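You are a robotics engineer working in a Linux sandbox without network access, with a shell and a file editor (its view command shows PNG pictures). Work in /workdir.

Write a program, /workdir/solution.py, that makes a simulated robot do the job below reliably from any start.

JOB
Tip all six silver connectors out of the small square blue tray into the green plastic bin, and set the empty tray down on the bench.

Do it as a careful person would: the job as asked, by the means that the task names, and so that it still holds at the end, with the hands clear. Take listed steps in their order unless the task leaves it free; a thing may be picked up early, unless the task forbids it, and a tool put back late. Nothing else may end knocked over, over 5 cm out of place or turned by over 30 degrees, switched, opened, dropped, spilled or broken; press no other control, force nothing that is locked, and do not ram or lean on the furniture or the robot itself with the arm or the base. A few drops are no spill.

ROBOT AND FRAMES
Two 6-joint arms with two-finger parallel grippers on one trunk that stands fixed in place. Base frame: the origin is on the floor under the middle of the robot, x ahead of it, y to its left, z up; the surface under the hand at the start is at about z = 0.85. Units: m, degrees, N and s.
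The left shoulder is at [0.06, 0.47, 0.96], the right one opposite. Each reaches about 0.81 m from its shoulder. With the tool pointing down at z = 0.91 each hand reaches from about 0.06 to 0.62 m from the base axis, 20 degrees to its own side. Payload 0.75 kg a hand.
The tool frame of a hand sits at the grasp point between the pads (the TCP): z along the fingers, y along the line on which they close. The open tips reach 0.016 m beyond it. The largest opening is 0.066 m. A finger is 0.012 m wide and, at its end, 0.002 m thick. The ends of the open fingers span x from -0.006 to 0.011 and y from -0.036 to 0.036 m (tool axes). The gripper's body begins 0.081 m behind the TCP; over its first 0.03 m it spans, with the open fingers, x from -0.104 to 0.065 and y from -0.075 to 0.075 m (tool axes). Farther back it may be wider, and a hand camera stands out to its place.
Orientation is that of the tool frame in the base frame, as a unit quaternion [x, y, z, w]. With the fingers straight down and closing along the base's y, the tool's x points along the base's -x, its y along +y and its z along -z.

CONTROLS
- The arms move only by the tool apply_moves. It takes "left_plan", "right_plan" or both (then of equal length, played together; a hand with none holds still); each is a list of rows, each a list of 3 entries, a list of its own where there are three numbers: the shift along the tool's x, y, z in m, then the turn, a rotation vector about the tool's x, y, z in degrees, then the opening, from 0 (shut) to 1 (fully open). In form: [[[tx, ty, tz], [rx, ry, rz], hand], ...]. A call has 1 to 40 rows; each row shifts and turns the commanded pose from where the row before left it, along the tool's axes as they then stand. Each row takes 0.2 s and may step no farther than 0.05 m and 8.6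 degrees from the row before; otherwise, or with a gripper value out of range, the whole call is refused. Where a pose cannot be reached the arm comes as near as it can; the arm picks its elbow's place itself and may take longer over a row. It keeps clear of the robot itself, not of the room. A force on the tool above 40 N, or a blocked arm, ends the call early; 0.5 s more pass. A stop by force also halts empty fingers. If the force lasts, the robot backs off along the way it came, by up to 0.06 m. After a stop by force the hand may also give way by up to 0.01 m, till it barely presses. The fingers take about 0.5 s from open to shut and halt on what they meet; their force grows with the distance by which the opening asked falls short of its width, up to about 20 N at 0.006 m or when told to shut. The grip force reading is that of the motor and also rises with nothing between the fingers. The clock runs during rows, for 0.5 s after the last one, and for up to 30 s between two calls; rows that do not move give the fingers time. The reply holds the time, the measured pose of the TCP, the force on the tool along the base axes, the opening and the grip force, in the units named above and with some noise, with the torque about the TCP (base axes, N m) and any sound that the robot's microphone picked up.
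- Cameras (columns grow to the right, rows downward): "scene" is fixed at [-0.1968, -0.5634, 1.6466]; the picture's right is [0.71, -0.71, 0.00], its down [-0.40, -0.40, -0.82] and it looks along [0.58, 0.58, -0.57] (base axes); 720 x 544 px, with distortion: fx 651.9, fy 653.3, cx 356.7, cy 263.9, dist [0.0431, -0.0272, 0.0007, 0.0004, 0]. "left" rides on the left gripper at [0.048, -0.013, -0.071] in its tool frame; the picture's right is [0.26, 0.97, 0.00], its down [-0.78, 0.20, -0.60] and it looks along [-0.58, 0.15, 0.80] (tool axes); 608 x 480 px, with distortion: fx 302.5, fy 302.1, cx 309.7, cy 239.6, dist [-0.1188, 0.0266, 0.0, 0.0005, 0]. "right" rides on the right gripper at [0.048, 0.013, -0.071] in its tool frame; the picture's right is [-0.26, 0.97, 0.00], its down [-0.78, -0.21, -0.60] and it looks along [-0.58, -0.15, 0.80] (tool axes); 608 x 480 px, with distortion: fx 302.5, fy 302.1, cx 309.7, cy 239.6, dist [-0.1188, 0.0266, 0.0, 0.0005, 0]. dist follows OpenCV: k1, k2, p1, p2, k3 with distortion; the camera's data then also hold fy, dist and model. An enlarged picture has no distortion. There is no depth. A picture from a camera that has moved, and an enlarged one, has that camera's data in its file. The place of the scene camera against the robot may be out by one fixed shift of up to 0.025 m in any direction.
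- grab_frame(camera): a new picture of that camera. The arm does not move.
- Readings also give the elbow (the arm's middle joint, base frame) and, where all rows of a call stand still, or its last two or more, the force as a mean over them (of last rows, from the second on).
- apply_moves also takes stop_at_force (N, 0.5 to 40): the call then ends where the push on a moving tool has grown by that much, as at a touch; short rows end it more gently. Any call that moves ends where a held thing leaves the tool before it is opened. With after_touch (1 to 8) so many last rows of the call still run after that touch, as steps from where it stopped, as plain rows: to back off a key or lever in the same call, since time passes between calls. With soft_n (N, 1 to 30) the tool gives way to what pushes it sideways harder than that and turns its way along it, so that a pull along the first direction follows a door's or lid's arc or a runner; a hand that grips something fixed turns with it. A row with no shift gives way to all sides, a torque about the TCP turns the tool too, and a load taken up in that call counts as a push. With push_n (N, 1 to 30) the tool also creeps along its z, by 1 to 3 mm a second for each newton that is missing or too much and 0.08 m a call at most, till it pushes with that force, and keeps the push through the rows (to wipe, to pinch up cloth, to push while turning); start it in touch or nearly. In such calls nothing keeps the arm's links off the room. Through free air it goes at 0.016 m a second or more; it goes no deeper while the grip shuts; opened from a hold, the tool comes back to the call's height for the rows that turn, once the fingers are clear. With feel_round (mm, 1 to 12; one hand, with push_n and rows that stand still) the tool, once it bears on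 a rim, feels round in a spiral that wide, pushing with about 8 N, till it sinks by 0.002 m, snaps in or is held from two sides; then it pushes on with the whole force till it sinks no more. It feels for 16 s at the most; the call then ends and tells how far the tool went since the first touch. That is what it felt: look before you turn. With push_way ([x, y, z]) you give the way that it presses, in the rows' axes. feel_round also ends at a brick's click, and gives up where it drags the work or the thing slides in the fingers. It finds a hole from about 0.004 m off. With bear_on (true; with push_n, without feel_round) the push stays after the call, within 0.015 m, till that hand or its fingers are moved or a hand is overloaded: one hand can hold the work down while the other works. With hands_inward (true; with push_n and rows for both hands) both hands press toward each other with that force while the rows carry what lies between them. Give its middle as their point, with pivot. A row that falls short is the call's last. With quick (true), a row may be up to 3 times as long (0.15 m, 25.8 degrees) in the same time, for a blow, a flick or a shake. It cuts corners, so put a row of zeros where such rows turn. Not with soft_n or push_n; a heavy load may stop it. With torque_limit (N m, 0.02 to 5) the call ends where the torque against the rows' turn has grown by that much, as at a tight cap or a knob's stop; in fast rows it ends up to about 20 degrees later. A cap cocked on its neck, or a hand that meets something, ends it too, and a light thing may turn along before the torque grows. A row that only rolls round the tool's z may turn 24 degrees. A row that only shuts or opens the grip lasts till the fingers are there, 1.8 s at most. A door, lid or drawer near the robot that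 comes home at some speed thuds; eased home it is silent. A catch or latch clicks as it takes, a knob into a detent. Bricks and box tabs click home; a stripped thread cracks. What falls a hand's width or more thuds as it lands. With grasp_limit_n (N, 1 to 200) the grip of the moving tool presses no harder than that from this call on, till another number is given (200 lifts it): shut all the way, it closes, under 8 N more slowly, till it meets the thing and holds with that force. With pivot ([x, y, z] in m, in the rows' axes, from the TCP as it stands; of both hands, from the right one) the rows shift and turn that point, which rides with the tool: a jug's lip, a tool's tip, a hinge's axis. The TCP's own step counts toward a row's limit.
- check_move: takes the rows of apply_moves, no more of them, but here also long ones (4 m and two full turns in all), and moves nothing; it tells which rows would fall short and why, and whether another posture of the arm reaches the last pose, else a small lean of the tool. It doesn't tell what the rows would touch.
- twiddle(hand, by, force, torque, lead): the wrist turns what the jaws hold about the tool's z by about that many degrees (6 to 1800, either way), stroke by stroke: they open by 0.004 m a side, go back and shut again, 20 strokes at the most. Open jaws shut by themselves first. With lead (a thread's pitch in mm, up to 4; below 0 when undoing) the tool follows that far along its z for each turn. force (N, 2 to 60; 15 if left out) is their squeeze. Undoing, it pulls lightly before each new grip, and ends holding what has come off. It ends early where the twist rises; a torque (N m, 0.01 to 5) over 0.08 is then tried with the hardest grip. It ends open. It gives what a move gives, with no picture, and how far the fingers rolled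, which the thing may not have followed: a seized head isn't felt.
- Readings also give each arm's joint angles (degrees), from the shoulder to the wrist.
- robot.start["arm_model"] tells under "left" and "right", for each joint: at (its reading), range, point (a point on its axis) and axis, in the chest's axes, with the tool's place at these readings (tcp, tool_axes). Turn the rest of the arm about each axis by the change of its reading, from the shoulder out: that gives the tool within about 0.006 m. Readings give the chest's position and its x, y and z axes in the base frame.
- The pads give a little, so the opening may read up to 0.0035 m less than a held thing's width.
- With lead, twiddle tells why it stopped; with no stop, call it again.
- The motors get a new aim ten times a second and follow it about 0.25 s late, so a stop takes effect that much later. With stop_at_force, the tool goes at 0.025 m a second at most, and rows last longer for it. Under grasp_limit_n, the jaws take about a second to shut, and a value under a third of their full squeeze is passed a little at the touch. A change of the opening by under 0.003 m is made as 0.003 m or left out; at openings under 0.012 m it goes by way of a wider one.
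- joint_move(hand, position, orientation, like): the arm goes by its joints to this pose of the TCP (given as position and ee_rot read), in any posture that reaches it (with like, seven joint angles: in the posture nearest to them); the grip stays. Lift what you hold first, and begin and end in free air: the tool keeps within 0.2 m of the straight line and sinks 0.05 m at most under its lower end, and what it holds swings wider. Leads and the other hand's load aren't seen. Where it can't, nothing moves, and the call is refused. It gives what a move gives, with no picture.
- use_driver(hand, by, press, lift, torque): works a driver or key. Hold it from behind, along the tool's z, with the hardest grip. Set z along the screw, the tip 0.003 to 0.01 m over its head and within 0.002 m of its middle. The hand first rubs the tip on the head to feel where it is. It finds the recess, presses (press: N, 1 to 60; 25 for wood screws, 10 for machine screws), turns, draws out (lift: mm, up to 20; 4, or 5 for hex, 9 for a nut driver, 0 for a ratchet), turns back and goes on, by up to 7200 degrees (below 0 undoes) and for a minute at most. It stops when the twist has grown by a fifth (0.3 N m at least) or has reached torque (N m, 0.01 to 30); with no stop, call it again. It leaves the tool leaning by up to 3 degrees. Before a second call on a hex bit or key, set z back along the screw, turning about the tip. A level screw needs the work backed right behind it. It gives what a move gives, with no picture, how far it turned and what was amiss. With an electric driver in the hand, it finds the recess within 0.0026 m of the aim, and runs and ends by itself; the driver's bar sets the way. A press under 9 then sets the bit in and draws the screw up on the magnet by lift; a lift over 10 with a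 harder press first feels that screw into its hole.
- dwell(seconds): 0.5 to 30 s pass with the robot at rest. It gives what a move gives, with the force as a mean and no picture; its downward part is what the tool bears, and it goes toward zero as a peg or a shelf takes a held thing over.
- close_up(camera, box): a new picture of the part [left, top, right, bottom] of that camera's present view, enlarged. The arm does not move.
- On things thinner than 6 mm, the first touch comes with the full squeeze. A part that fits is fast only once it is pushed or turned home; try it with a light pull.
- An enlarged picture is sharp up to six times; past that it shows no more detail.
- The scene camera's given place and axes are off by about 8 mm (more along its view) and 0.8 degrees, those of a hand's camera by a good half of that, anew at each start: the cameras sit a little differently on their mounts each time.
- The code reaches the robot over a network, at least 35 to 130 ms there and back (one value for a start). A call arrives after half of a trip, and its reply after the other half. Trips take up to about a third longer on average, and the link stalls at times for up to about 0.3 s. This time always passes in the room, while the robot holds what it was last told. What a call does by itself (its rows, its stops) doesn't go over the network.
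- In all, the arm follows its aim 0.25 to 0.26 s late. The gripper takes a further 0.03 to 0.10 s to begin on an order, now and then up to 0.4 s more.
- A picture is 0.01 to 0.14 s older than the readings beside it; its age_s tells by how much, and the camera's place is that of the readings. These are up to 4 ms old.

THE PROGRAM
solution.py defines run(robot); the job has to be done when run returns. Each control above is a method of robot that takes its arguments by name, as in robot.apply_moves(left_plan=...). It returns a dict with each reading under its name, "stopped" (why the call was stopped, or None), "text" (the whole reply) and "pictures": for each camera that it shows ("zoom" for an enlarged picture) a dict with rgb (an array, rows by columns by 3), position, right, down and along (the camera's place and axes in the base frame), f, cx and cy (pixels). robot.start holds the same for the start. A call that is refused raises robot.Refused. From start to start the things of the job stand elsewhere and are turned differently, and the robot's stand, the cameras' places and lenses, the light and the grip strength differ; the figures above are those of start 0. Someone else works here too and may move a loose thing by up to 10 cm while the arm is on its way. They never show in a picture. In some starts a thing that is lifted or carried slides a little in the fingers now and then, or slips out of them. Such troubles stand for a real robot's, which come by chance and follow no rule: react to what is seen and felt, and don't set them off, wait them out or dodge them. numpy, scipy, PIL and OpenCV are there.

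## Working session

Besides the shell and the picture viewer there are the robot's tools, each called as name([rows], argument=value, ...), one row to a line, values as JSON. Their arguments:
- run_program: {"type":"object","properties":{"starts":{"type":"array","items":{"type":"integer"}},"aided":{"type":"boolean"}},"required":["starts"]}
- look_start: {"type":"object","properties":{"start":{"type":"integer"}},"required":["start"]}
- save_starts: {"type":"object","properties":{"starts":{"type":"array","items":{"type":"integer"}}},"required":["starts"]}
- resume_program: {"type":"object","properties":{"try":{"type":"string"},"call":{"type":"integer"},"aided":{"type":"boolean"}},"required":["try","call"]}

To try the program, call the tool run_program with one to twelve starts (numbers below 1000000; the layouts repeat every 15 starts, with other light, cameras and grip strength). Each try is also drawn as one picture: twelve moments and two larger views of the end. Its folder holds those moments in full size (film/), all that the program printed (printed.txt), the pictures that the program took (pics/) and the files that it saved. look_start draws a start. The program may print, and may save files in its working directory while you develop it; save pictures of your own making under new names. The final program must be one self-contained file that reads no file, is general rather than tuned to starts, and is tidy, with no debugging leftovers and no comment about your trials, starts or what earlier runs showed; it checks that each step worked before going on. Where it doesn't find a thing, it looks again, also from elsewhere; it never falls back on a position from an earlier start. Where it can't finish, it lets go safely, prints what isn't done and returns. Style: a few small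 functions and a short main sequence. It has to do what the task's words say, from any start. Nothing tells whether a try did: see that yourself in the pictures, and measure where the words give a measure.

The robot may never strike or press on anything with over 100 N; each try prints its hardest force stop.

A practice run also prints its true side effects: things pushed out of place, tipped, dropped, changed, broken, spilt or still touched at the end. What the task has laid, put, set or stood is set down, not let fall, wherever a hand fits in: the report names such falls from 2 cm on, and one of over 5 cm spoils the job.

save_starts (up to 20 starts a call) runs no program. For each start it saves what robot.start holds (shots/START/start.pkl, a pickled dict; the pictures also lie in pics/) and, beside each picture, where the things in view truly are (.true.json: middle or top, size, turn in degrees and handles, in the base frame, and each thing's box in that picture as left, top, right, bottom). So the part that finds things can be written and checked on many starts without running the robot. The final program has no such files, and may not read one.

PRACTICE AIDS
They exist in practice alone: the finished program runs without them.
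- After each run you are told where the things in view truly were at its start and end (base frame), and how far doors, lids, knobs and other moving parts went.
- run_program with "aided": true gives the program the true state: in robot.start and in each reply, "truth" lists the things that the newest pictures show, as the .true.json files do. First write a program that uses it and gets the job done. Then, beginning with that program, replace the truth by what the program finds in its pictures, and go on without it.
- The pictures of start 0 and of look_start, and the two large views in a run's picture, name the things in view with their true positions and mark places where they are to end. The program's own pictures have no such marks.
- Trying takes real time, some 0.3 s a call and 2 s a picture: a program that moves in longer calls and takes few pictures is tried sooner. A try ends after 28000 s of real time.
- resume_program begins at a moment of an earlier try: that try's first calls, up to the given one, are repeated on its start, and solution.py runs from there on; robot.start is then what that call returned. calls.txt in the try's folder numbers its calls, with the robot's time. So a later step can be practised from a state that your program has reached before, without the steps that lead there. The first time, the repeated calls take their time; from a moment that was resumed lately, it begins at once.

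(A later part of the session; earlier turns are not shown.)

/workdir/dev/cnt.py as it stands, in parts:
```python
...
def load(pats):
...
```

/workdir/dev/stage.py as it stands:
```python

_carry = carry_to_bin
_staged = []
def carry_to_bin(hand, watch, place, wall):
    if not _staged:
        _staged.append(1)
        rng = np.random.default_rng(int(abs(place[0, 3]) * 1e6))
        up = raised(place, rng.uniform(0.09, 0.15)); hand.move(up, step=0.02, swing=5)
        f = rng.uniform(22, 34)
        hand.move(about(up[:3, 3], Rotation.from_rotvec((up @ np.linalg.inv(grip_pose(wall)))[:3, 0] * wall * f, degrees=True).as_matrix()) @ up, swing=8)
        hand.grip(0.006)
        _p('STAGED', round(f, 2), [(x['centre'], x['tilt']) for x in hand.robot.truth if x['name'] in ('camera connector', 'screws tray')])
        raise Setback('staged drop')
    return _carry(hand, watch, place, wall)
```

View /tmp/m.png

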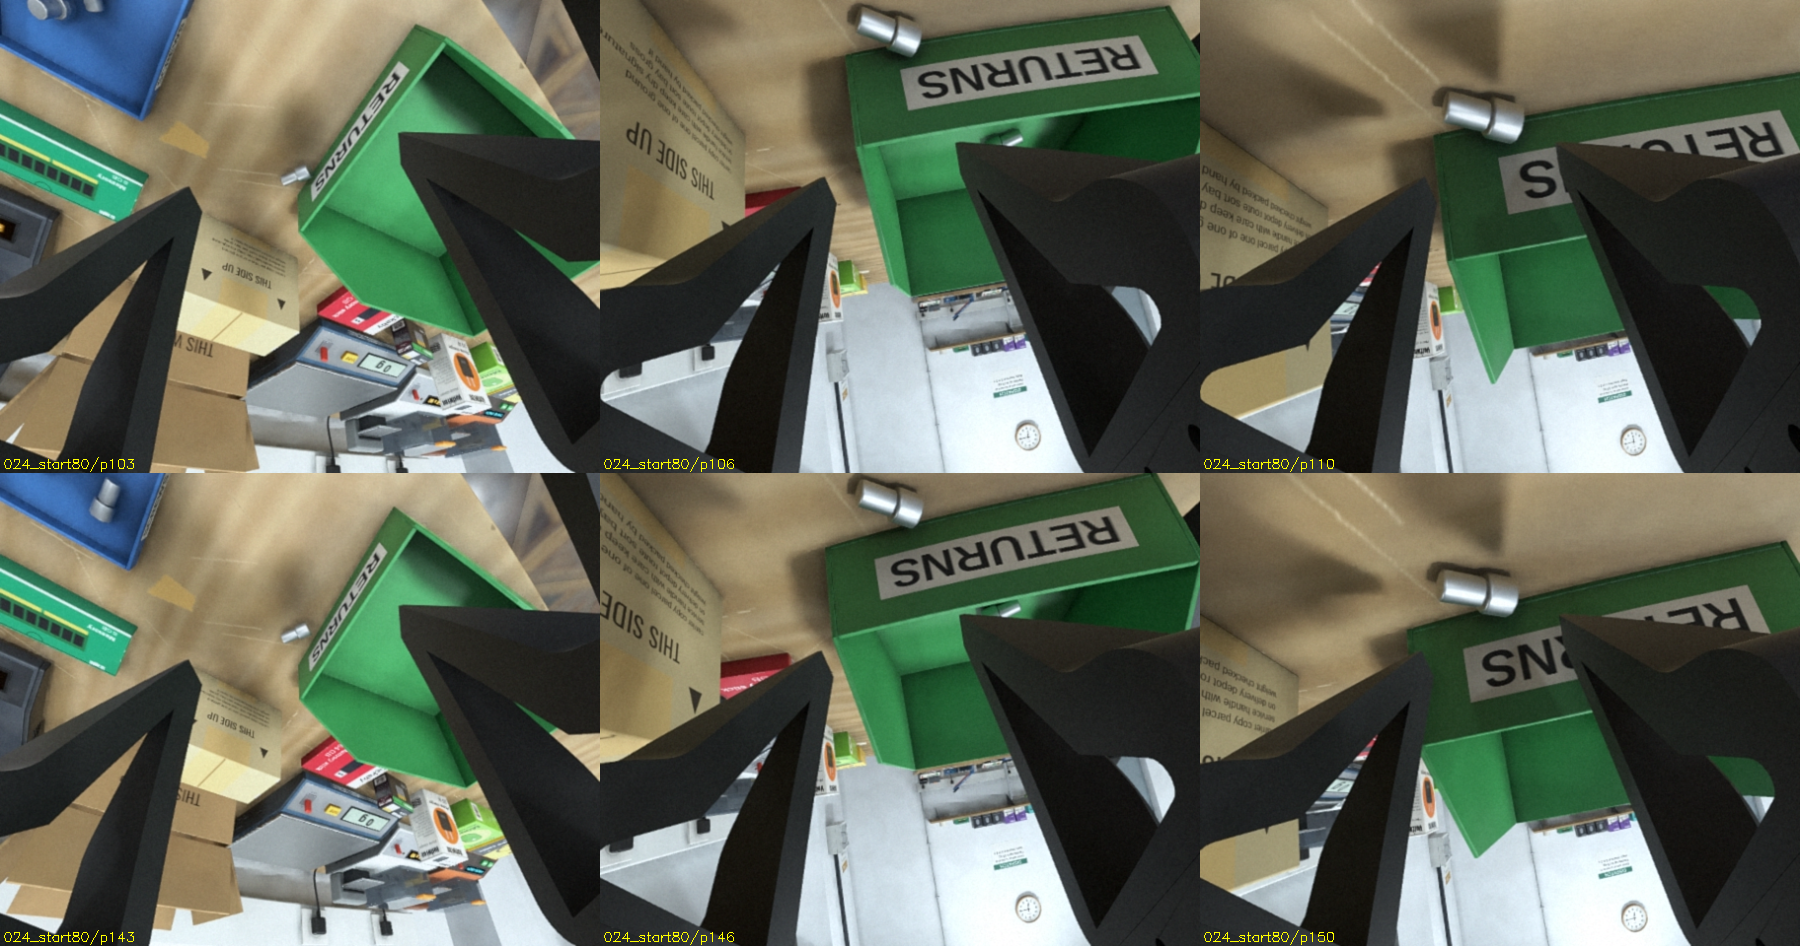

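```bash
cd /workdir && cat dev/core.py dev/debug.py dev/stage.py > solution.py
```

```text
(no output)
```

run_program(starts=[85,72,80,90,91,93], aided=true)

```text
start 85: the program ran to its end; ended at 157 s after 125 calls; force stops 0; side effects: none; picture: runs/026_start85/film.png
truly, at the start (base frame, m): screws tray middle [0.4, -0.15, 0.858], turned -180.0 degrees; returns bin middle [0.387, 0.109, 0.905], turned 90.0 degrees; camera connector middle [0.425, -0.128, 0.867], turned -180.0 degrees; camera connector middle [0.4, -0.128, 0.867], turned -180.0 degrees; camera connector middle [0.375, -0.128, 0.867], turned -180.0 degrees; camera connector middle [0.425, -0.172, 0.867], turned -180.0 degrees; camera connector middle [0.4, -0.172, 0.867], turned -180.0 degrees; camera connector middle [0.375, -0.172, 0.867], turned -180.0 degrees; charger box middle [0.565, 0.395, 0.91], turned -86.0 degrees; solid state drive box middle [0.557, -0.455, 0.861], turned 0.0 degrees; mouse box middle [0.57, 0.545, 0.875], turned 0.0 degrees; hub box middle [0.565, -0.615, 0.865], turned -90.0 degrees; battery box middle [0.565, 0.285, 0.877], turned -96.0 degrees; scan station power switch middle [0.643, -0.465, 0.892], turned to 50.0 degrees (shut 0.0, open 50.0)
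truly, at the end (base frame, m): screws tray middle [0.414, -0.353, 0.858], turned 169.0 degrees; returns bin middle [0.387, 0.11, 0.905], turned 90.0 degrees; camera connector middle [0.432, 0.103, 0.86], turned 42.0 degrees; camera connector middle [0.396, 0.097, 0.86], turned 158.0 degrees; camera connector middle [0.437, -0.263, 0.857], turned 7.0 degrees; camera connector middle [0.395, -0.239, 0.857], turned -89.0 degrees; camera connector middle [0.335, 0.162, 0.86], turned -124.0 degrees; camera connector middle [0.327, 0.036, 0.86], turned 99.0 degrees; charger box middle [0.565, 0.395, 0.91], turned -86.0 degrees; solid state drive box middle [0.557, -0.455, 0.861], turned 0.0 degrees; mouse box middle [0.57, 0.545, 0.875], turned 0.0 degrees; hub box middle [0.565, -0.615, 0.865], turned -90.0 degrees; battery box middle [0.565, 0.285, 0.877], turned -96.0 degrees; scan station power switch middle [0.643, -0.465, 0.892], turned to 50.0 degrees (shut 0.0, open 50.0)
truly, parts that move: scan station power switch turns from 0 (shut) to 50 (open) degrees: 50 at the start, 50 to 50 on the way, 50 at the end; parcel scale power switch turns from 0 (shut) to 50 (open) degrees: 50 at the start, 50 to 50 on the way, 50 at the end; order carton first long flap turns from 0 (shut) to 105 (open) degrees: 100.6 at the start, 100.6 to 100.6 on the way, 100.6 at the end; order carton second end flap turns from 0 (shut) to 105 (open) degrees: 109.5 at the start, 109.5 to 109.5 on the way, 109.5 at the end; stock terminal 1 key slides from 0 (shut) to 4 (open) mm: -0 at the start, -0 to -0 on the way, -0 at the end; stock terminal 0 key slides from 0 (shut) to 4 (open) mm: -0 at the start, -0 to -0 on the way, -0 at the end; stock terminal 2 key slides from 0 (shut) to 4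 (open) mm: -0 at the start, -0 to -0 on the way, -0 at the end; stock terminal 4 key slides from 0 (shut) to 4 (open) mm: -0 at the start, -0 to -0 on the way, -0 at the end
Trying again: staged drop
Trying again: stopped in row 5 (right hand): the held thing left the tool; the commanded pose is now the measured one
Not done: 2 of the 6 connectors are not seen in the bin

start 72: the program ran to its end; ended at 348 s after 279 calls; force stops 0; side effects: none; picture: runs/026_start72/film.png
truly, at the start (base frame, m): screws tray middle [0.35, -0.1, 0.858], turned -180.0 degrees; returns bin middle [0.289, 0.197, 0.905], turned 12.0 degrees; camera connector middle [0.375, -0.078, 0.867], turned -180.0 degrees; camera connector middle [0.35, -0.078, 0.867], turned -180.0 degrees; camera connector middle [0.325, -0.078, 0.867], turned -180.0 degrees; camera connector middle [0.375, -0.122, 0.867], turned -180.0 degrees; camera connector middle [0.35, -0.122, 0.867], turned -180.0 degrees; camera connector middle [0.325, -0.122, 0.867], turned -180.0 degrees; solid state drive box middle [0.507, -0.405, 0.861], turned 0.0 degrees; hub box middle [0.515, -0.565, 0.865], turned -90.0 degrees; scan station power switch middle [0.593, -0.415, 0.892], turned to 50.0 degrees (shut 0.0, open 50.0); memory stick box middle [0.508, 0.225, 0.858], turned 0.0 degrees; battery box middle [0.515, 0.335, 0.877], turned -96.0 degrees; adapter box middle [0.515, 0.025, 0.899], turned 0.0 degrees; stock terminal 0 key middle [0.631, -0.559, 0.883], slid to -0.0 (shut 0.0, open 0.004); stock terminal 1 key middle [0.655, -0.53, 0.892], slid to -0.0 (shut 0.0, open 0.004)
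truly, at the end (base frame, m): screws tray middle [0.366, -0.325, 0.858], turned 177.0 degrees; returns bin middle [0.288, 0.197, 0.905], turned 11.0 degrees; camera connector middle [0.393, -0.212, 0.857], turned 45.0 degrees; camera connector middle [0.38, -0.226, 0.857], turned 171.0 degrees; camera connector middle [0.253, 0.194, 0.86], turned -145.0 degrees; camera connector middle [0.334, 0.146, 0.86], turned 79.0 degrees; camera connector middle [0.364, -0.184, 0.857], turned -156.0 degrees; camera connector middle [0.366, -0.211, 0.857], turned 136.0 degrees; solid state drive box middle [0.507, -0.405, 0.861], turned 0.0 degrees; hub box middle [0.515, -0.565, 0.865], turned -90.0 degrees; scan station power switch middle [0.593, -0.415, 0.892], turned to 50.0 degrees (shut 0.0, open 50.0); memory stick box middle [0.508, 0.225, 0.858], turned 0.0 degrees; battery box middle [0.515, 0.335, 0.877], turned -96.0 degrees; adapter box middle [0.515, 0.025, 0.899], turned 0.0 degrees; stock terminal 0 key middle [0.631, -0.559, 0.883], slid to -0.0 (shut 0.0, open 0.004); stock terminal 1 key middle [0.655, -0.53, 0.892], slid to -0.0 (shut 0.0, open 0.004)
truly, parts that move: scan station power switch turns from 0 (shut) to 50 (open) degrees: 50 at the start, 50 to 50 on the way, 50 at the end; stock terminal 0 key slides from 0 (shut) to 4 (open) mm: -0 at the start, -0 to -0 on the way, -0 at the end; stock terminal 1 key slides from 0 (shut) to 4 (open) mm: -0 at the start, -0 to -0 on the way, -0 at the end; order carton first long flap turns from 0 (shut) to 105 (open) degrees: 100.6 at the start, 100.6 to 100.6 on the way, 100.6 at the end; order carton second end flap turns from 0 (shut) to 105 (open) degrees: 109.5 at the start, 109.5 to 109.5 on the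 way, 109.5 at the end; hand scanner scan key slides from 0 (shut) to 4 (open) mm: -0 at the start, -0 to -0 on the way, -0 at the end; stock terminal 4 key slides from 0 (shut) to 4 (open) mm: -0 at the start, -0 to -0 on the way, -0 at the end; stock terminal 7 key slides from 0 (shut) to 4 (open) mm: -0 at the start, -0 to -0 on the way, -0 at the end
Trying again: staged drop
Trying again: the connector is no longer where it was
Trying again: the connector is no longer where it was
Trying again: the tray is no longer where it was
Trying again: the connector is no longer where it was
Not done: 4 of the 6 connectors are not seen in the bin

start 80: the program ran to its end; ended at 231 s after 183 calls; force stops 0; side effects: screw tray tipped; picture: runs/026_start80/film.png
truly, at the start (base frame, m): screws tray middle [0.4, -0.1, 0.858], turned -180.0 degrees; returns bin middle [0.362, 0.12, 0.905], turned 7.0 degrees; camera connector middle [0.425, -0.078, 0.867], turned -180.0 degrees; camera connector middle [0.4, -0.078, 0.867], turned -180.0 degrees; camera connector middle [0.375, -0.078, 0.867], turned -180.0 degrees; camera connector middle [0.425, -0.122, 0.867], turned -180.0 degrees; camera connector middle [0.4, -0.122, 0.867], turned -180.0 degrees; camera connector middle [0.375, -0.122, 0.867], turned -180.0 degrees; charger box middle [0.565, 0.445, 0.91], turned -86.0 degrees; solid state drive box middle [0.557, -0.405, 0.861], turned 0.0 degrees; hub box middle [0.565, -0.565, 0.865], turned -90.0 degrees; battery box middle [0.565, 0.335, 0.877], turned -96.0 degrees; mouse box middle [0.57, 0.595, 0.875], turned 0.0 degrees; scan station power switch middle [0.643, -0.415, 0.892], turned to 50.0 degrees (shut 0.0, open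 50.0)
truly, at the end (base frame, m): screws tray middle [0.31, -0.3, 0.859], turned -162.0 degrees; returns bin middle [0.362, 0.12, 0.905], turned 7.0 degrees; camera connector middle [0.433, -0.147, 0.857], turned 150.0 degrees; camera connector middle [0.337, -0.286, 0.857], turned 141.0 degrees; camera connector middle [0.317, -0.269, 0.857], turned -172.0 degrees; camera connector middle [0.397, -0.124, 0.857], turned -28.0 degrees; camera connector middle [0.339, -0.266, 0.857], turned 109.0 degrees; camera connector middle [0.364, -0.177, 0.857], turned 106.0 degrees; charger box middle [0.565, 0.445, 0.91], turned -86.0 degrees; solid state drive box middle [0.557, -0.405, 0.861], turned 0.0 degrees; hub box middle [0.565, -0.565, 0.865], turned -90.0 degrees; battery box middle [0.565, 0.335, 0.877], turned -96.0 degrees; mouse box middle [0.57, 0.595, 0.875], turned 0.0 degrees; scan station power switch middle [0.643, -0.415, 0.892], turned to 50.0 degrees (shut 0.0, open 50.0)
truly, parts that move: scan station power switch turns from 0 (shut) to 50 (open) degrees: 50 at the start, 50 to 50 on the way, 50 at the end; order carton first long flap turns from 0 (shut) to 105 (open) degrees: 100.6 at the start, 100.6 to 100.6 on the way, 100.6 at the end; order carton second end flap turns from 0 (shut) to 105 (open) degrees: 109.5 at the start, 109.5 to 109.5 on the way, 109.5 at the end; stock terminal 0 key slides from 0 (shut) to 4 (open) mm: -0 at the start, -0 to -0 on the way, -0 at the end; stock terminal 1 key slides from 0 (shut) to 4 (open) mm: -0 at the start, -0 to -0 on the way, -0 at the end; stock terminal 2 key slides from 0 (shut) to 4 (open) mm: -0 at the start, -0 to -0 on the way, -0 at the end; stock terminal 4 key slides from 0 (shut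) to 4 (open) mm: -0 at the start, -0 to -0 on the way, -0 at the end; stock terminal 3 key slides from 0 (shut) to 4 (open) mm: -0 at the start, -0 to -0 on the way, -0 at the end
Trying again: staged drop
Trying again: the fingers did not get the tray's wall
Trying again: the fingers did not get the tray's wall
Trying again: the fingers did not get the tray's wall
Trying again: the fingers did not get the tray's wall
Trying again: the fingers did not get the tray's wall
Trying again: the fingers did not get the tray's wall
Trying again: the fingers did not get the tray's wall
Trying again: the fingers did not get the tray's wall
Trying again: the fingers did not get the tray's wall
Trying again: the fingers did not get the tray's wall
Trying again: the fingers did not get the tray's wall
Not done: the tray has not been emptied and set down

start 90: the program ran to its end; ended at 551 s after 455 calls; force stops 10, the hardest at 72 N; side effects: none; picture: runs/026_start90/film.png
truly, at the start (base frame, m): screws tray middle [0.35, -0.1, 0.858], turned -180.0 degrees; returns bin middle [0.295, 0.132, 0.905], turned -40.0 degrees; camera connector middle [0.375, -0.078, 0.867], turned -180.0 degrees; camera connector middle [0.35, -0.078, 0.867], turned -180.0 degrees; camera connector middle [0.325, -0.078, 0.867], turned -180.0 degrees; camera connector middle [0.375, -0.122, 0.867], turned -180.0 degrees; camera connector middle [0.35, -0.122, 0.867], turned -180.0 degrees; camera connector middle [0.325, -0.122, 0.867], turned -180.0 degrees; charger box middle [0.515, 0.445, 0.91], turned -86.0 degrees; solid state drive box middle [0.507, -0.405, 0.861], turned 0.0 degrees; hub box middle [0.515, -0.565, 0.865], turned -90.0 degrees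; mouse box middle [0.52, 0.595, 0.875], turned 0.0 degrees; scan station power switch middle [0.593, -0.415, 0.892], turned to 50.0 degrees (shut 0.0, open 50.0); label printer power switch middle [0.636, 0.497, 0.901], turned to 50.0 degrees (shut 0.0, open 50.0); stock terminal 0 key middle [0.631, -0.559, 0.883], slid to -0.0 (shut 0.0, open 0.004); memory stick box middle [0.508, 0.225, 0.858], turned 0.0 degrees
truly, at the end (base frame, m): screws tray middle [0.411, -0.246, 0.858], turned -176.0 degrees; returns bin middle [0.295, 0.132, 0.905], turned -41.0 degrees; camera connector middle [0.237, 0.148, 0.86], turned -157.0 degrees; camera connector middle [0.249, 0.181, 0.86], turned 172.0 degrees; camera connector middle [0.291, 0.238, 0.86], turned -76.0 degrees; camera connector middle [0.324, 0.172, 0.86], turned 3.0 degrees; camera connector middle [0.238, 0.078, 0.86], turned 54.0 degrees; camera connector middle [0.259, -0.207, 0.857], turned -132.0 degrees; charger box middle [0.515, 0.445, 0.91], turned -86.0 degrees; solid state drive box middle [0.507, -0.405, 0.861], turned 0.0 degrees; hub box middle [0.515, -0.565, 0.865], turned -90.0 degrees; battery box middle [0.515, 0.335, 0.877], turned -96.0 degrees; mouse box middle [0.52, 0.595, 0.875], turned 0.0 degrees; scan station power switch middle [0.593, -0.415, 0.892], turned to 50.0 degrees (shut 0.0, open 50.0); label printer power switch middle [0.636, 0.497, 0.901], turned to 50.0 degrees (shut 0.0, open 50.0); memory stick box middle [0.508, 0.225, 0.858], turned 0.0 degrees
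truly, parts that move: scan station power switch turns from 0 (shut) to 50 (open) degrees: 50 at the start, 50 to 50 on the way, 50 at the end; label printer power switch turns from 0 (shut) to 50 (open) degrees: 50 at the start, 50 to 50 on the way, 50 at the end; stock terminal 0 key slides from 0 (shut) to 4 (open) mm: -0 at the start, -0 to -0 on the way, -0 at the end; stock terminal 1 key slides from 0 (shut) to 4 (open) mm: -0 at the start, -0 to -0 on the way, -0 at the end; order carton first long flap turns from 0 (shut) to 105 (open) degrees: 100.6 at the start, 100.6 to 100.6 on the way, 100.6 at the end; order carton second end flap turns from 0 (shut) to 105 (open) degrees: 109.5 at the start, 109.5 to 109.5 on the way, 109.5 at the end; stock terminal 2 key slides from 0 (shut) to 4 (open) mm: -0 at the start, -0 to -0 on the way, -0 at the end; parcel scale tare key slides from 0 (shut) to 4 (open) mm: -0 at the start, -0 to -0 on the way, -0 at the end
Trying again: staged drop
Trying again: stopped in row 1 (right hand): the force on the tool passed its limit at 40 N (the readings are from after the stop); the commanded pose is now the measured one
Trying again: stopped in row 1 (right hand): the force on the tool passed its limit at 40 N (the readings are from after the stop); the commanded pose is now the measured one
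Trying again: stopped in row 1 (right hand): the force on the tool passed its limit at 43 N (the readings are from after the stop); the commanded pose is now the measured one
Trying again: the connector is no longer where it was
Trying again: the connector is no longer where it was
Trying again: stopped in row 5 (right hand): the force on the tool passed its limit at 40 N (the readings are from after the stop); the commanded pose is now the measured one
Trying again: stopped in row 1 (right hand): the force on the tool passed its limit at 53 N (the readings are from after the stop); the commanded pose is now the measured one
Trying again: stopped in row 5 (right hand): the force on the tool passed its limit at 46 N (the readings are from after the stop); the commanded pose is now the measured one
Trying again: stopped in row 1 (right hand): the force on the tool passed its limit at 60 N (the readings are from after the stop); the commanded pose is now the measured one
Trying again: stopped in row 1 (right hand): the force on the tool passed its limit at 55 N (the readings are from after the stop); the commanded pose is now the measured one
Trying again: stopped in row 5 (right hand): the force on the tool passed its limit at 47 N (the readings are from after the stop); the commanded pose is now the measured one
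Trying again: stopped in row 1 (right hand): the force on the tool passed its limit at 72 N (the readings are from after the stop); the commanded pose is now the measured one
Not done: 1 of the 6 connectors are not seen in the bin

start 91: the program ran to its end; ended at 488 s after 354 calls; force stops 3, the hardest at 40 N; side effects: none; picture: runs/026_start91/film.png
truly, at the start (base frame, m): screws tray middle [0.35, -0.05, 0.858], turned -180.0 degrees; returns bin middle [0.293, 0.222, 0.905], turned 144.0 degrees; camera connector middle [0.375, -0.028, 0.867], turned -180.0 degrees; camera connector middle [0.35, -0.028, 0.867], turned -180.0 degrees; camera connector middle [0.325, -0.028, 0.867], turned -180.0 degrees; camera connector middle [0.375, -0.072, 0.867], turned -180.0 degrees; camera connector middle [0.35, -0.072, 0.867], turned -180.0 degrees; camera connector middle [0.325, -0.072, 0.867], turned -180.0 degrees; hub box middle [0.515, -0.515, 0.865], turned -90.0 degrees; solid state drive box middle [0.507, -0.355, 0.861], turned 0.0 degrees; scan station power switch middle [0.593, -0.365, 0.892], turned to 50.0 degrees (shut 0.0, open 50.0); stock terminal 0 key middle [0.631, -0.509, 0.883], slid to -0.0 (shut 0.0, open 0.004); adapter box middle [0.515, 0.075, 0.899], turned 0.0 degrees; memory stick box middle [0.508, 0.275, 0.858], turned 0.0 degrees; hand scanner scan key middle [0.592, -0.654, 0.883], slid to -0.0 (shut 0.0, open 0.004); stock terminal 1 key middle [0.655, -0.48, 0.892], slid to -0.0 (shut 0.0, open 0.004)
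truly, at the end (base frame, m): screws tray middle [0.357, -0.05, 0.858], turned 169.0 degrees; returns bin middle [0.293, 0.221, 0.905], turned 144.0 degrees; camera connector middle [0.301, 0.21, 0.86], turned -145.0 degrees; camera connector middle [0.336, 0.279, 0.86], turned 113.0 degrees; camera connector middle [0.27, 0.129, 0.86], turned -137.0 degrees; camera connector middle [0.253, 0.251, 0.86], turned -92.0 degrees; camera connector middle [0.331, 0.218, 0.86], turned 132.0 degrees; camera connector middle [0.25, 0.277, 0.86], turned 10.0 degrees; hub box middle [0.515, -0.515, 0.865], turned -90.0 degrees; solid state drive box middle [0.507, -0.355, 0.861], turned 0.0 degrees; scan station power switch middle [0.593, -0.365, 0.892], turned to 50.0 degrees (shut 0.0, open 50.0); stock terminal 0 key middle [0.631, -0.509, 0.883], slid to -0.0 (shut 0.0, open 0.004); adapter box middle [0.515, 0.075, 0.899], turned 0.0 degrees; memory stick box middle [0.508, 0.275, 0.858], turned 0.0 degrees; hand scanner scan key middle [0.592, -0.654, 0.883], slid to -0.0 (shut 0.0, open 0.004); stock terminal 1 key middle [0.655, -0.48, 0.892], slid to -0.0 (shut 0.0, open 0.004)
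truly, parts that move: scan station power switch turns from 0 (shut) to 50 (open) degrees: 50 at the start, 50 to 50 on the way, 50 at the end; stock terminal 0 key slides from 0 (shut) to 4 (open) mm: -0 at the start, -0 to -0 on the way, -0 at the end; hand scanner scan key slides from 0 (shut) to 4 (open) mm: -0 at the start, -0 to -0 on the way, -0 at the end; stock terminal 1 key slides from 0 (shut) to 4 (open) mm: -0 at the start, -0 to -0 on the way, -0 at the end; stock terminal 2 key slides from 0 (shut) to 4 (open) mm: -0 at the start, -0 to -0 on the way, -0 at the end; stock terminal 3 key slides from 0 (shut) to 4 (open) mm: -0 at the start, -0 to -0 on the way, -0 at the end; order carton first long flap turns from 0 (shut) to 105 (open) degrees: 100.6 at the start, 100.6 to 100.6 on the way, 100.6 at the end; order carton second end flap turns from 0 (shut) to 105 (open) degrees: 109.5 at the start, 109.5 to 109.5 on the way, 109.5 at the end
Trying again: staged drop
Trying again: stopped in row 1 (right hand): the force on the tool passed its limit at 40 N (the readings are from after the stop); the commanded pose is now the measured one
Trying again: stopped in row 1 (right hand): the force on the tool passed its limit at 40 N (the readings are from after the stop); the commanded pose is now the measured one
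Trying again: the connector is no longer where it was
Trying again: stopped in row 1 (right hand): the force on the tool passed its limit at 40 N (the readings are from after the stop); the commanded pose is now the measured one
Done

start 93: the program ran to its end; ended at 291 s after 203 calls; force stops 0; side effects: none; picture: runs/026_start93/film.png
truly, at the start (base frame, m): screws tray middle [0.4, -0.05, 0.858], turned -180.0 degrees; returns bin middle [0.398, 0.166, 0.905], turned 179.0 degrees; camera connector middle [0.425, -0.028, 0.867], turned -180.0 degrees; camera connector middle [0.4, -0.028, 0.867], turned -180.0 degrees; camera connector middle [0.375, -0.028, 0.867], turned -180.0 degrees; camera connector middle [0.425, -0.072, 0.867], turned -180.0 degrees; camera connector middle [0.4, -0.072, 0.867], turned -180.0 degrees; camera connector middle [0.375, -0.072, 0.867], turned -180.0 degrees; charger box middle [0.565, 0.495, 0.91], turned -86.0 degrees; battery box middle [0.565, 0.385, 0.877], turned -96.0 degrees; hub box middle [0.565, -0.515, 0.865], turned -90.0 degrees; solid state drive box middle [0.557, -0.355, 0.861], turned 0.0 degrees; mouse box middle [0.57, 0.645, 0.875], turned 0.0 degrees; packed stamp middle [0.535, -0.715, 0.883], turned -90.0 degrees; memory stick box middle [0.558, 0.275, 0.858], turned 0.0 degrees; scan station power switch middle [0.643, -0.365, 0.892], turned to 50.0 degrees (shut 0.0, open 50.0)
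truly, at the end (base frame, m): screws tray middle [0.402, -0.045, 0.858], turned 173.0 degrees; returns bin middle [0.398, 0.165, 0.905], turned 179.0 degrees; camera connector middle [0.363, 0.128, 0.867], turned 158.0 degrees; camera connector middle [0.392, 0.248, 0.86], turned -53.0 degrees; camera connector middle [0.39, 0.136, 0.86], turned 58.0 degrees; camera connector middle [0.326, 0.103, 0.86], turned 28.0 degrees; camera connector middle [0.323, 0.184, 0.86], turned 8.0 degrees; camera connector middle [0.342, 0.209, 0.86], turned -116.0 degrees; charger box middle [0.565, 0.495, 0.91], turned -86.0 degrees; hub box middle [0.565, -0.515, 0.865], turned -90.0 degrees; battery box middle [0.565, 0.385, 0.877], turned -96.0 degrees; solid state drive box middle [0.557, -0.355, 0.861], turned 0.0 degrees; mouse box middle [0.57, 0.645, 0.875], turned 0.0 degrees; packed stamp middle [0.535, -0.715, 0.883], turned -90.0 degrees; scan station power switch middle [0.643, -0.365, 0.892], turned to 50.0 degrees (shut 0.0, open 50.0); memory stick box middle [0.558, 0.275, 0.858], turned 0.0 degrees
truly, parts that move: scan station power switch turns from 0 (shut) to 50 (open) degrees: 50 at the start, 50 to 50 on the way, 50 at the end; order carton first long flap turns from 0 (shut) to 105 (open) degrees: 100.6 at the start, 100.6 to 100.6 on the way, 100.6 at the end; parcel scale power switch turns from 0 (shut) to 50 (open) degrees: 50 at the start, 50 to 50 on the way, 50 at the end; parcel scale tare key slides from 0 (shut) to 4 (open) mm: -0 at the start, -0 to -0 on the way, -0 at the end; order carton second end flap turns from 0 (shut) to 105 (open) degrees: 109.5 at the start, 109.5 to 109.5 on the way, 109.5 at the end; stock terminal 0 key slides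 from 0 (shut) to 4 (open) mm: -0 at the start, -0 to -0 on the way, -0 at the end; stock terminal 1 key slides from 0 (shut) to 4 (open) mm: -0 at the start, -0 to -0 on the way, -0 at the end; order carton first end flap turns from 0 (shut) to 105 (open) degrees: 109.6 at the start, 109.6 to 109.6 on the way, 109.6 at the end
Trying again: staged drop
Done
```

```bash
cd /workdir && for r in 90 91; do echo == $r; grep -n STAGED runs/026_start$r/log.txt | cut -c1-300; grep -B7 -A2 "passed its limit" runs/026_start$r/log.txt | grep -v "PIC\|see " | sed -e "s/\[('tray'.*//" -e "s/ *the force on the tool passed.*/ FORCE/" -e 's/  */ /g' | cut -c1-150 | head -110; done
```

```text
== 90
34:STAGED 28.09 [([0.402, -0.25, 0.858], 0), ([0.396, -0.097, 0.857], 97), ([0.375, -0.094, 0.857], 90), ([0.322, -0.067, 0.857], 97), ([0.351, -0.161, 0.857], 97), ([0.308, -0.159, 0.857], 97), ([0.29, -0.175, 0.857], 97)]
 stray [ 0.364 -0.158] err [13 3 0] area 353 in tool [17 -2 52]
 stray [ 0.325 -0.164] err [17 -5 0] area 139 in tool [47 -8 27]
66 85.4 r pick_up 2 [0.3487, -0.1577, 0.8935] trail [2 1 4] o 0.0456 F [0.3, 3.7, 6.5] 
 stray [ 0.363 -0.158] err [12 3 0] area 332 in tool [12 0 37]
 stray [ 0.323 -0.163] err [15 -4 0] area 173 in tool [43 -5 11]
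68 87.3 r pick_up 5 [0.3534, -0.1554, 0.8734] trail [ 2 4 15] o 0.0466 F [-11.8, -2.6, 23.2] 
69 88.2 r grip 3 [0.3545, -0.1552, 0.873] trail [ 3 4 15] o 0.0396 F [0.5, -2.3, -0.2] stopped in row 1 (right hand): FORCE
70 89.4 r grip 3 [0.3536, -0.1557, 0.8731] trail [-1 -1 0] o 0.0473 F [-0.6, -3.2, -0.3] 
71 91.0 r find 5 [0.3532, -0.1573, 1.0267] trail [ 0 -2 -13] o 0.0475 F [0.5, -1.1, -9.3] 
--
 stray [ 0.359 -0.162] err [7 1 0] area 342 in tool [13 -2 50]
 stray [ 0.322 -0.167] err [14 -8 0] area 132 in tool [47 -7 34]
83 103.8 r pick_up 2 [0.3523, -0.1613, 0.894] trail [0 1 8] o 0.0456 F [0.4, 3.9, 6.2] 
 stray [ 0.358 -0.162] err [6 1 0] area 323 in tool [10 -1 35]
 stray [ 0.32 -0.167] err [12 -8 0] area 152 in tool [45 -5 19]
85 105.7 r pick_up 5 [0.3565, -0.1603, 0.8708] trail [-1 3 15] o 0.0466 F [-4.8, 3.3, 23.9] 
86 106.5 r grip 3 [0.3572, -0.1621, 0.8711] trail [ 0 1 16] o 0.0394 F [-0.5, -1.5, -0.7] stopped in row 1 (right hand): FORCE
87 108.0 r grip 3 [0.3567, -0.1616, 0.8711] trail [-1 1 0] o 0.0475 F [-2.0, -4.2, -0.2] 
88 109.6 r find 5 [0.357, -0.1603, 1.0269] trail [ 0 1 -13] o 0.0475 F [0.6, -1.6, -8.1] 
--
155 193.1 r pick_up 3 [0.2904, -0.1706, 0.908] trail [-2 3 8] o 0.0521 F [-1.2, 4.4, 6.9] 
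 stray [ 0.308 -0.166] err [ 0 -7 0] area 586 in tool [19 0 50]
157 194.3 r pick_up 2 [0.2971, -0.1695, 0.8918] trail [-2 3 6] o 0.0521 F [-3.3, -1.1, 4.5] 
 stray [ 0.307 -0.166] err [-1 -7 0] area 538 in tool [14 1 33]
159 196.2 r pick_up 5 [0.3027, -0.1637, 0.8737] trail [-1 6 18] o 0.0528 F [-13.1, -4.6, 26.4] 
160 197.0 r grip 3 [0.3041, -0.1676, 0.8734] trail [ 1 2 17] o 0.0396 F [-0.5, -6.0, 1.0] stopped in row 1 (right hand): FORCE
161 198.5 r grip 3 [0.304, -0.1676, 0.8733] trail [0 0 0] o 0.0475 F [-1.0, -6.7, -0.5] 
162 200.1 r find 5 [0.3038, -0.1662, 1.026] trail [ 0 1 -14] o 0.0475 F [1.7, -0.7, -10.1] 
--
 stray [ 0.274 -0.188] err [16 3 0] area 399 in tool [26 -2 82]
248 298.5 r pick_up 3 [0.2534, -0.1854, 0.9096] trail [0 4 5] o 0.0379 F [-0.8, 3.2, 6.0] 
 stray [ 0.274 -0.188] err [16 3 0] area 358 in tool [18 -2 54]
250 299.8 r pick_up 2 [0.2594, -0.1876, 0.8927] trail [-1 4 4] o 0.0379 F [-1.6, 3.9, 7.4] 
 stray [ 0.275 -0.187] err [17 4 0] area 337 in tool [11 1 37]
252 302.0 r pick_up 5 [0.2645, -0.1868, 0.874] trail [-1 4 16] o 0.0382 F [-0.4, -3.4, 0.6] stopped in row 5 (right hand): FORCE
253 303.4 r grip 3 [0.2642, -0.1862, 0.8742] trail [0 1 0] o 0.0463 F [-1.8, 0.2, -0.1] 
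254 305.1 r find 5 [0.2647, -0.1857, 1.0281] trail [ 0 0 -12] o 0.0463 F [0.9, -0.2, -9.3] 
--
264 316.4 r pick_up 3 [0.2575, -0.1902, 0.9087] trail [-1 4 5] o 0.0331 F [-0.8, 3.3, 7.8] 
 stray [ 0.268 -0.189] err [10 2 0] area 330 in tool [12 -2 51]
266 317.8 r pick_up 2 [0.2624, -0.1913, 0.8937] trail [-1 3 5] o 0.0331 F [-1.4, 2.4, 7.4] 
 stray [ 0.267 -0.189] err [9 2 0] area 308 in tool [11 1 35]
268 319.7 r pick_up 5 [0.2666, -0.1888, 0.8703] trail [ 0 4 12] o 0.0343 F [-11.7, -1.8, 32.9] 
269 320.6 r grip 3 [0.2674, -0.1934, 0.8708] trail [ 0 0 13] o 0.0307 F [-2.4, -4.0, -0.7] stopped in row 1 (right hand): FORCE
270 321.8 r grip 3 [0.2673, -0.1936, 0.8707] trail [0 0 0] o 0.0389 F [-1.6, 0.2, -0.3] 
271 323.4 r find 5 [0.2691, -0.1932, 1.0273] trail [ 2 0 -13] o 0.0389 F [0.5, -0.5, -9.7] 
--
 stray [ 0.267 -0.197] err [10 0 0] area 336 in tool [17 -2 81]
281 333.8 r pick_up 3 [0.2567, -0.2011, 0.9085] trail [1 2 5] o 0.0317 F [-0.6, 3.0, 7.3] 
 stray [ 0.266 -0.196] err [9 1 0] area 280 in tool [12 0 50]
283 334.9 r pick_up 1 [0.261, -0.1994, 0.8944] trail [1 1 5] o 0.0317 F [-0.4, 3.2, 8.5] 
 stray [ 0.265 -0.196] err [8 1 0] area 266 in tool [11 1 36]
285 337.2 r pick_up 5 [0.2642, -0.1955, 0.8696] trail [ 1 2 12] o 0.0317 F [-2.4, -3.6, 0.9] stopped in row 5 (right hand): FORCE
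286 338.6 r grip 3 [0.2637, -0.1949, 0.8698] trail [-1 1 0] o 0.0398 F [-1.5, -4.5, -1.1] 
287 340.2 r find 5 [0.2646, -0.1939, 1.0291] trail [ 1 1 -11] o 0.0398 F [0.5, 1.0, -9.7] 
--
368 452.6 r pick_up 3 [0.2532, -0.1922, 0.908] trail [0 2 4] o 0.0307 F [-0.9, 3.6, 5.3] 
 stray [ 0.275 -0.193] err [18 4 0] area 277 in tool [16 -1 53]
370 453.8 r pick_up 2 [0.2599, -0.193, 0.8938] trail [1 2 4] o 0.0307 F [-1.8, 3.9, 6.1] 
 stray [ 0.276 -0.193] err [19 4 0] area 252 in tool [12 -1 38]
372 455.6 r pick_up 5 [0.264, -0.1914, 0.8733] trail [ 0 5 15] o 0.0322 F [-15.7, -5.3, 33.9] 
373 456.4 r grip 3 [0.2645, -0.1945, 0.8736] trail [ 1 2 15] o 0.0288 F [-0.2, -4.4, 0.1] stopped in row 1 (right hand): FORCE
374 457.9 r grip 3 [0.2644, -0.1946, 0.8735] trail [0 0 0] o 0.037 F [-0.3, -2.9, 0.8] 
375 459.5 r find 5 [0.2649, -0.1942, 1.0298] trail [ 1 0 -10] o 0.037 F [2.0, -0.2, -9.9] 
--
385 471.4 r pick_up 3 [0.25, -0.2026, 0.908] trail [-1 2 5] o 0.0319 F [-2.2, 2.9, 7.8] 
 stray [ 0.271 -0.197] err [15 5 0] area 311 in tool [16 0 53]
387 472.6 r pick_up 2 [0.2567, -0.2012, 0.8924] trail [-1 1 4] o 0.0319 F [-2.0, 1.0, 6.5] 
 stray [ 0.272 -0.197] err [16 5 0] area 287 in tool [10 0 37]
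389 474.5 r pick_up 5 [0.2621, -0.1966, 0.8733] trail [ 0 4 15] o 0.0329 F [-15.0, -7.1, 31.5] 
390 475.2 r grip 3 [0.2633, -0.1992, 0.8734] trail [ 1 2 16] o 0.0302 F [0.3, -3.5, -1.0] stopped in row 1 (right hand): FORCE
391 476.5 r grip 3 [0.2635, -0.1989, 0.8736] trail [0 0 0] o 0.0382 F [-1.3, 3.4, 0.6] 
392 478.1 r find 5 [0.2634, -0.2, 1.0292] trail [ 0 -1 -11] o 0.0382 F [2.4, 1.0, -9.3] 
--
 stray [ 0.267 -0.205] err [10 -1 0] area 355 in tool [16 -3 82]
402 489.0 r pick_up 3 [0.2545, -0.2097, 0.908] trail [-1 3 4] o 0.031 F [-0.8, 2.4, 8.2] 
 stray [ 0.266 -0.204] err [9 0 0] area 305 in tool [11 -1 51]
404 490.2 r pick_up 2 [0.2614, -0.2075, 0.8938] trail [0 2 5] o 0.031 F [0.5, 2.9, 8.2] 
 stray [ 0.265 -0.204] err [8 0 0] area 296 in tool [12 1 35]
406 492.4 r pick_up 5 [0.264, -0.2049, 0.8697] trail [ 1 2 12] o 0.0314 F [-2.7, -2.0, 4.5] stopped in row 5 (right hand): FORCE
407 493.9 r grip 3 [0.2634, -0.2041, 0.8699] trail [-1 1 0] o 0.0394 F [-1.1, -0.5, 0.5] 
408 495.5 r find 5 [0.2642, -0.2055, 1.0278] trail [ 1 -1 -12] o 0.0394 F [2.0, 0.4, -9.7] 
--
418 507.4 r pick_up 3 [0.2576, -0.2013, 0.9088] trail [1 3 5] o 0.041 F [0.4, 2.7, 6.8] 
 stray [ 0.267 -0.207] err [10 -3 0] area 364 in tool [12 0 51]
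420 508.7 r pick_up 2 [0.2621, -0.2038, 0.894] trail [1 3 5] o 0.041 F [0.4, 4.5, 6.8] 
 stray [ 0.267 -0.207] err [10 -3 0] area 345 in tool [10 0 36]
422 510.6 r pick_up 5 [0.2665, -0.2039, 0.8724] trail [ 1 6 15] o 0.0425 F [-6.4, 7.5, 36.6] 
423 511.4 r grip 3 [0.2681, -0.2028, 0.873] trail [ 2 7 16] o 0.0343 F [1.1, -2.4, 2.1] stopped in row 1 (right hand): FORCE
424 512.9 r grip 3 [0.2641, -0.2079, 0.8726] trail [-4 -5 0] o 0.042 F [1.4, 2.1, 0.1] 
425 514.6 r find 5 [0.2631, -0.2076, 1.0285] trail [ -1 0 -12] o 0.042 F [-1.4, -0.6, -9.9] 
== 91
34:STAGED 26.83 [([0.378, -0.286, 0.858], 0), ([0.407, -0.315, 0.86], 91), ([0.356, -0.115, 0.857], 90), ([0.345, -0.179, 0.857], 97), ([0.382, -0.106, 0.857], 97), ([0.345, -0.086, 0.857], 97), ([0.321, -0.121, 0.857], 97)]
72 107.3 r pick_up 3 [0.337, -0.1762, 0.9069] trail [0 1 3] o 0.038 F [-0.9, 0.7, 4.5] 
 stray [ 0.358 -0.178] err [13 1 0] area 332 in tool [16 -1 52]
74 108.5 r pick_up 2 [0.344, -0.1781, 0.894] trail [1 1 4] o 0.038 F [0.6, 3.5, 4.9] 
 stray [ 0.36 -0.178] err [15 1 0] area 330 in tool [12 0 39]
76 110.2 r pick_up 5 [0.3479, -0.1758, 0.8715] trail [ 1 3 14] o 0.0393 F [-12.8, -6.2, 25.3] 
77 111.0 r grip 3 [0.3493, -0.176, 0.8716] trail [ 2 3 14] o 0.0137 F [1.8, 4.4, -0.4] stopped in row 1 (right hand): FORCE
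78 112.8 r grip 3 [0.3494, -0.176, 0.8717] trail [0 0 0] o 0.0214 F [0.5, -0.6, -0.4] 
79 114.4 r find 5 [0.3495, -0.1774, 1.0274] trail [ 0 -1 -13] o 0.0214 F [1.2, -1.7, -8.0] 
--
89 125.2 r pick_up 3 [0.3298, -0.1802, 0.9055] trail [-1 0 5] o 0.0311 F [-1.5, -0.4, 4.6] 
 stray [ 0.352 -0.176] err [14 1 0] area 260 in tool [14 -2 52]
91 126.4 r pick_up 2 [0.3387, -0.18, 0.8926] trail [-1 1 4] o 0.0311 F [-3.8, -1.4, 5.7] 
 stray [ 0.354 -0.176] err [16 1 0] area 242 in tool [11 0 37]
93 128.1 r pick_up 5 [0.3442, -0.1767, 0.8709] trail [ 1 3 13] o 0.0317 F [-10.3, -7.7, 21.2] 
94 128.9 r grip 3 [0.3456, -0.1784, 0.8713] trail [ 2 1 14] o 0.025 F [0.4, 1.4, 1.3] stopped in row 1 (right hand): FORCE
95 130.3 r grip 3 [0.3454, -0.1784, 0.8712] trail [0 0 0] o 0.033 F [2.0, 3.1, -0.7] 
96 131.8 r find 5 [0.3453, -0.1784, 1.0297] trail [ 0 0 -10] o 0.033 F [0.9, -0.3, -8.6] 
--
259 346.2 r pick_up 3 [0.3305, -0.086, 0.9071] trail [-1 2 5] o 0.0424 F [0.8, 4.3, 5.4] 
 stray [ 0.349 -0.088] err [11 -2 0] area 257 in tool [18 -2 50]
261 347.4 r pick_up 2 [0.3372, -0.0876, 0.8932] trail [-2 2 5] o 0.0424 F [0.3, 4.8, 5.6] 
 stray [ 0.352 -0.088] err [14 -2 0] area 255 in tool [13 0 37]
263 349.1 r pick_up 5 [0.3424, -0.0871, 0.8713] trail [-3 3 15] o 0.0439 F [-9.7, -1.1, 21.5] 
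264 350.0 r grip 3 [0.3443, -0.0865, 0.8713] trail [-1 3 15] o 0.0336 F [2.4, 1.9, -1.3] stopped in row 1 (right hand): FORCE
265 351.4 r grip 3 [0.3434, -0.0862, 0.8716] trail [-1 0 0] o 0.0416 F [1.2, 1.9, -0.6] 
266 353.0 r find 5 [0.3435, -0.0876, 1.0253] trail [ 0 -1 -15] o 0.0418 F [0.5, -1.7, -8.3] 
```

```bash
cd /workdir && cat > dev/fs.py <<'E'
import sys,glob,re,numpy as np
R={'pinch':[], 'pick_up':[], 'set_down':[], 'return_stray':[]}
def P(l):
    m=re.match(r'(\d+) [\d.]+ r (\w+) \d+ (\[.*?\]) trail \[(.*?)\] o ([\d.]+) F (\[.*?\])',l)
    if m: return dict(n=int(m[1]),who=m[2],p=np.array(eval(m[3])),tr=np.array(m[4].split(),int),o=float(m[5]),F=np.array(eval(m[6])),stop='passed its limit' in l)
for d in sorted(sum([glob.glob(f'/workdir/runs/{a}_*') for a in sys.argv[1:]],[])):
    try: L=[x for x in map(P,open(d+'/log.txt')) if x]
    except FileNotFoundError: continue
    for z,a,b in zip(L,L[1:],L[2:]):
        if b['who']=='grip' and a['who'] in R and a['p'][2]<0.9 and (a['who'] in('set_down','return_stray') or a['p'][2]<0.883):
            R[a['who']].append((d.split('/')[-1].replace('start',''),a['n'],z['tr'][2],a['tr'][2],a['p'][2],np.linalg.norm(a['F']),np.linalg.norm(b['F']),a['stop'] or b['stop'],b['o']))
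for k,v in R.items():
    if not v: continue
    A=np.array([x[2:] for x in v],float)
    print(k,len(v),'dtrail',np.percentile(A[:,1]-A[:,0],[0,10,50,90,100]),'F',np.percentile(A[:,3],[0,10,50,90,97,100]).round(),'Fgrip',np.percentile(A[:,4],[0,10,50,90,97,100]).round(),'stops',A[:,5].sum())
    print('   ',[(x[0],x[1],int(x[3]-x[2]),round(x[5]),round(x[6])) for x in sorted(v,key=lambda x:-max(x[5],x[6]))[:10]])
    if k=='pick_up':
        for lo,hi in ((-9,1),(1,4),(4,7),(7,10),(10,30)):
            m=(A[:,1]-A[:,0]>=lo)&(A[:,1]-A[:,0]<hi)
            print('     dtrail',lo,hi,'n',m.sum(),'got',((A[m,6]>0.005)&(A[m,5]==0)).sum(),'stop',A[m,5].sum(),'F',np.median(A[m,3]).round() if m.any() else 0)
E
python dev/fs.py 01[5-9] 02?
```

```text
pinch 126 dtrail [ 1.  7.  8.  9. 19.] F [ 8. 13. 15. 17. 21. 25.] Fgrip [ 7. 12. 14. 17. 18. 21.] stops 0.0
    [('022_71', 40, 19, 25, 21), ('026_91', 219, 7, 23, 19), ('026_91', 332, 8, 22, 18), ('026_91', 296, 8, 22, 20), ('026_80', 92, 17, 21, 7), ('024_85', 102, 15, 20, 14), ('023_71', 65, 8, 17, 19), ('026_80', 78, 12, 18, 13), ('022_71', 54, 7, 16, 18), ('017_73', 17, 8, 15, 18)]
pick_up 57 dtrail [ 0.   4.6  7.  11.4 15. ] F [ 3.  9. 19. 30. 36. 38.] Fgrip [ 1.  3. 12. 18. 21. 25.] stops 14.0
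    [('026_90', 422, 10, 38, 3), ('026_90', 372, 11, 38, 4), ('026_90', 389, 11, 36, 4), ('026_90', 268, 7, 35, 5), ('020_62', 71, 6, 31, 3), ('026_90', 159, 12, 30, 6), ('026_90', 102, 12, 29, 25), ('026_91', 76, 10, 29, 5), ('026_90', 176, 7, 29, 19), ('026_90', 68, 11, 26, 2)]
     dtrail -9 1 n 1 got 0 stop 0.0 F 7.0
     dtrail 1 4 n 4 got 4 stop 0.0 F 13.0
     dtrail 4 7 n 18 got 17 stop 1.0 F 15.0
     dtrail 7 10 n 16 got 11 stop 5.0 F 20.0
     dtrail 10 30 n 18 got 10 stop 8.0 F 23.0
set_down 69 dtrail [ 3.  3.  4. 12. 20.] F [ 6.  8. 11. 17. 18. 21.] Fgrip [ 1.  2.  7.  9. 10. 11.] stops 0.0
    [('015_43', 30, 13, 21, 1), ('026_90', 337, 11, 20, 8), ('015_42', 45, 12, 18, 2), ('024_83', 45, 12, 18, 7), ('015_46', 30, 13, 18, 5), ('015_41', 30, 10, 17, 8), ('024_85', 56, 12, 17, 9), ('024_85', 30, 9, 17, 9), ('024_84', 30, 14, 16, 7), ('026_91', 309, 4, 16, 3)]
return_stray 45 dtrail [-28.    6.4  14.   19.   22. ] F [ 4.  5.  7.  8.  9. 15.] Fgrip [ 1.  2.  4.  7.  9. 18.] stops 0.0
    [('018_43', 107, 13, 9, 18), ('018_43', 109, -28, 15, 4), ('024_72', 160, 20, 7, 10), ('018_43', 89, 21, 10, 5), ('026_93', 119, 17, 8, 7), ('026_90', 143, 14, 8, 4), ('026_90', 124, 16, 8, 5), ('026_91', 134, 5, 8, 2), ('026_93', 81, 19, 8, 5), ('026_91', 153, 8, 8, 2)]
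```

```bash
cd /workdir && cat > dev/sl.py <<'E'
import sys,glob,re,pickle,numpy as np
N=0;Ns=0
for d in sorted(sum([glob.glob(f'/workdir/runs/{a}_*') for a in sys.argv[1:]],[])):
    try: L=open(d+'/log.txt').read().split('\n')
    except FileNotFoundError: continue
    if any('STAGED' in l for l in L): continue
    N+=1; had=False
    for i,l in enumerate(L):
        if 'left the tool' in l:
            had=True
            n=int(l.split()[0]); 
            ps=sorted(glob.glob(d+'/p[0-9]*.pkl')); nums=[int(p[-7:-4]) for p in ps]
            before=[p for p,k in zip(ps,nums) if k<n and re.search(rf'^{k} PIC right pinch','\n'.join(L),re.M)][-1]
            after=[p for p,k in zip(ps,nums) if k>n][0]
            def st(p):
                t=pickle.load(open(p,'rb'))[1]
                if not t: return None
                tr=[x for x in t if x['name']=='screws tray']
                if not tr: return None
                tr=tr[0]; c=np.array(tr['centre']); a=np.radians(tr['yaw']); R=np.array([[np.cos(a),-np.sin(a)],[np.sin(a),np.cos(a)]])
                C=[np.array(x['centre']) for x in t if x['name']=='camera connector']
                return c,tr['yaw'],tr['tilt'],sum(abs((x-c)[:2]@R).max()<0.052 for x in C),[((x-c)[:2]*100).round().astype(int).tolist() for x in C if x[2] in (0.857,0.864)]
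            b,a=st(before),st(after)
            w=l.split()
            if b and a: print(d.split('/')[-1],n,w[3],re.search(r'row \d+',l)[0],'of',w[4],'moved',((a[0]-b[0])*1000).round().astype(int),'yaw',(a[1]-b[1]+180)%360-180,'tilt',a[2],'in',b[3],'->',a[3],'out',a[4])
            else: print(d.split('/')[-1],n,w[3],'no truth')
    Ns+=had
print(N,Ns)
E
python dev/sl.py 00? 01? 02?
```

```text
Traceback (most recent call last):
  File "/workdir/dev/sl.py", line 11, in <module>
    n=int(l.split()[0]);
ValueError: invalid literal for int() with base 10: 'over'
```

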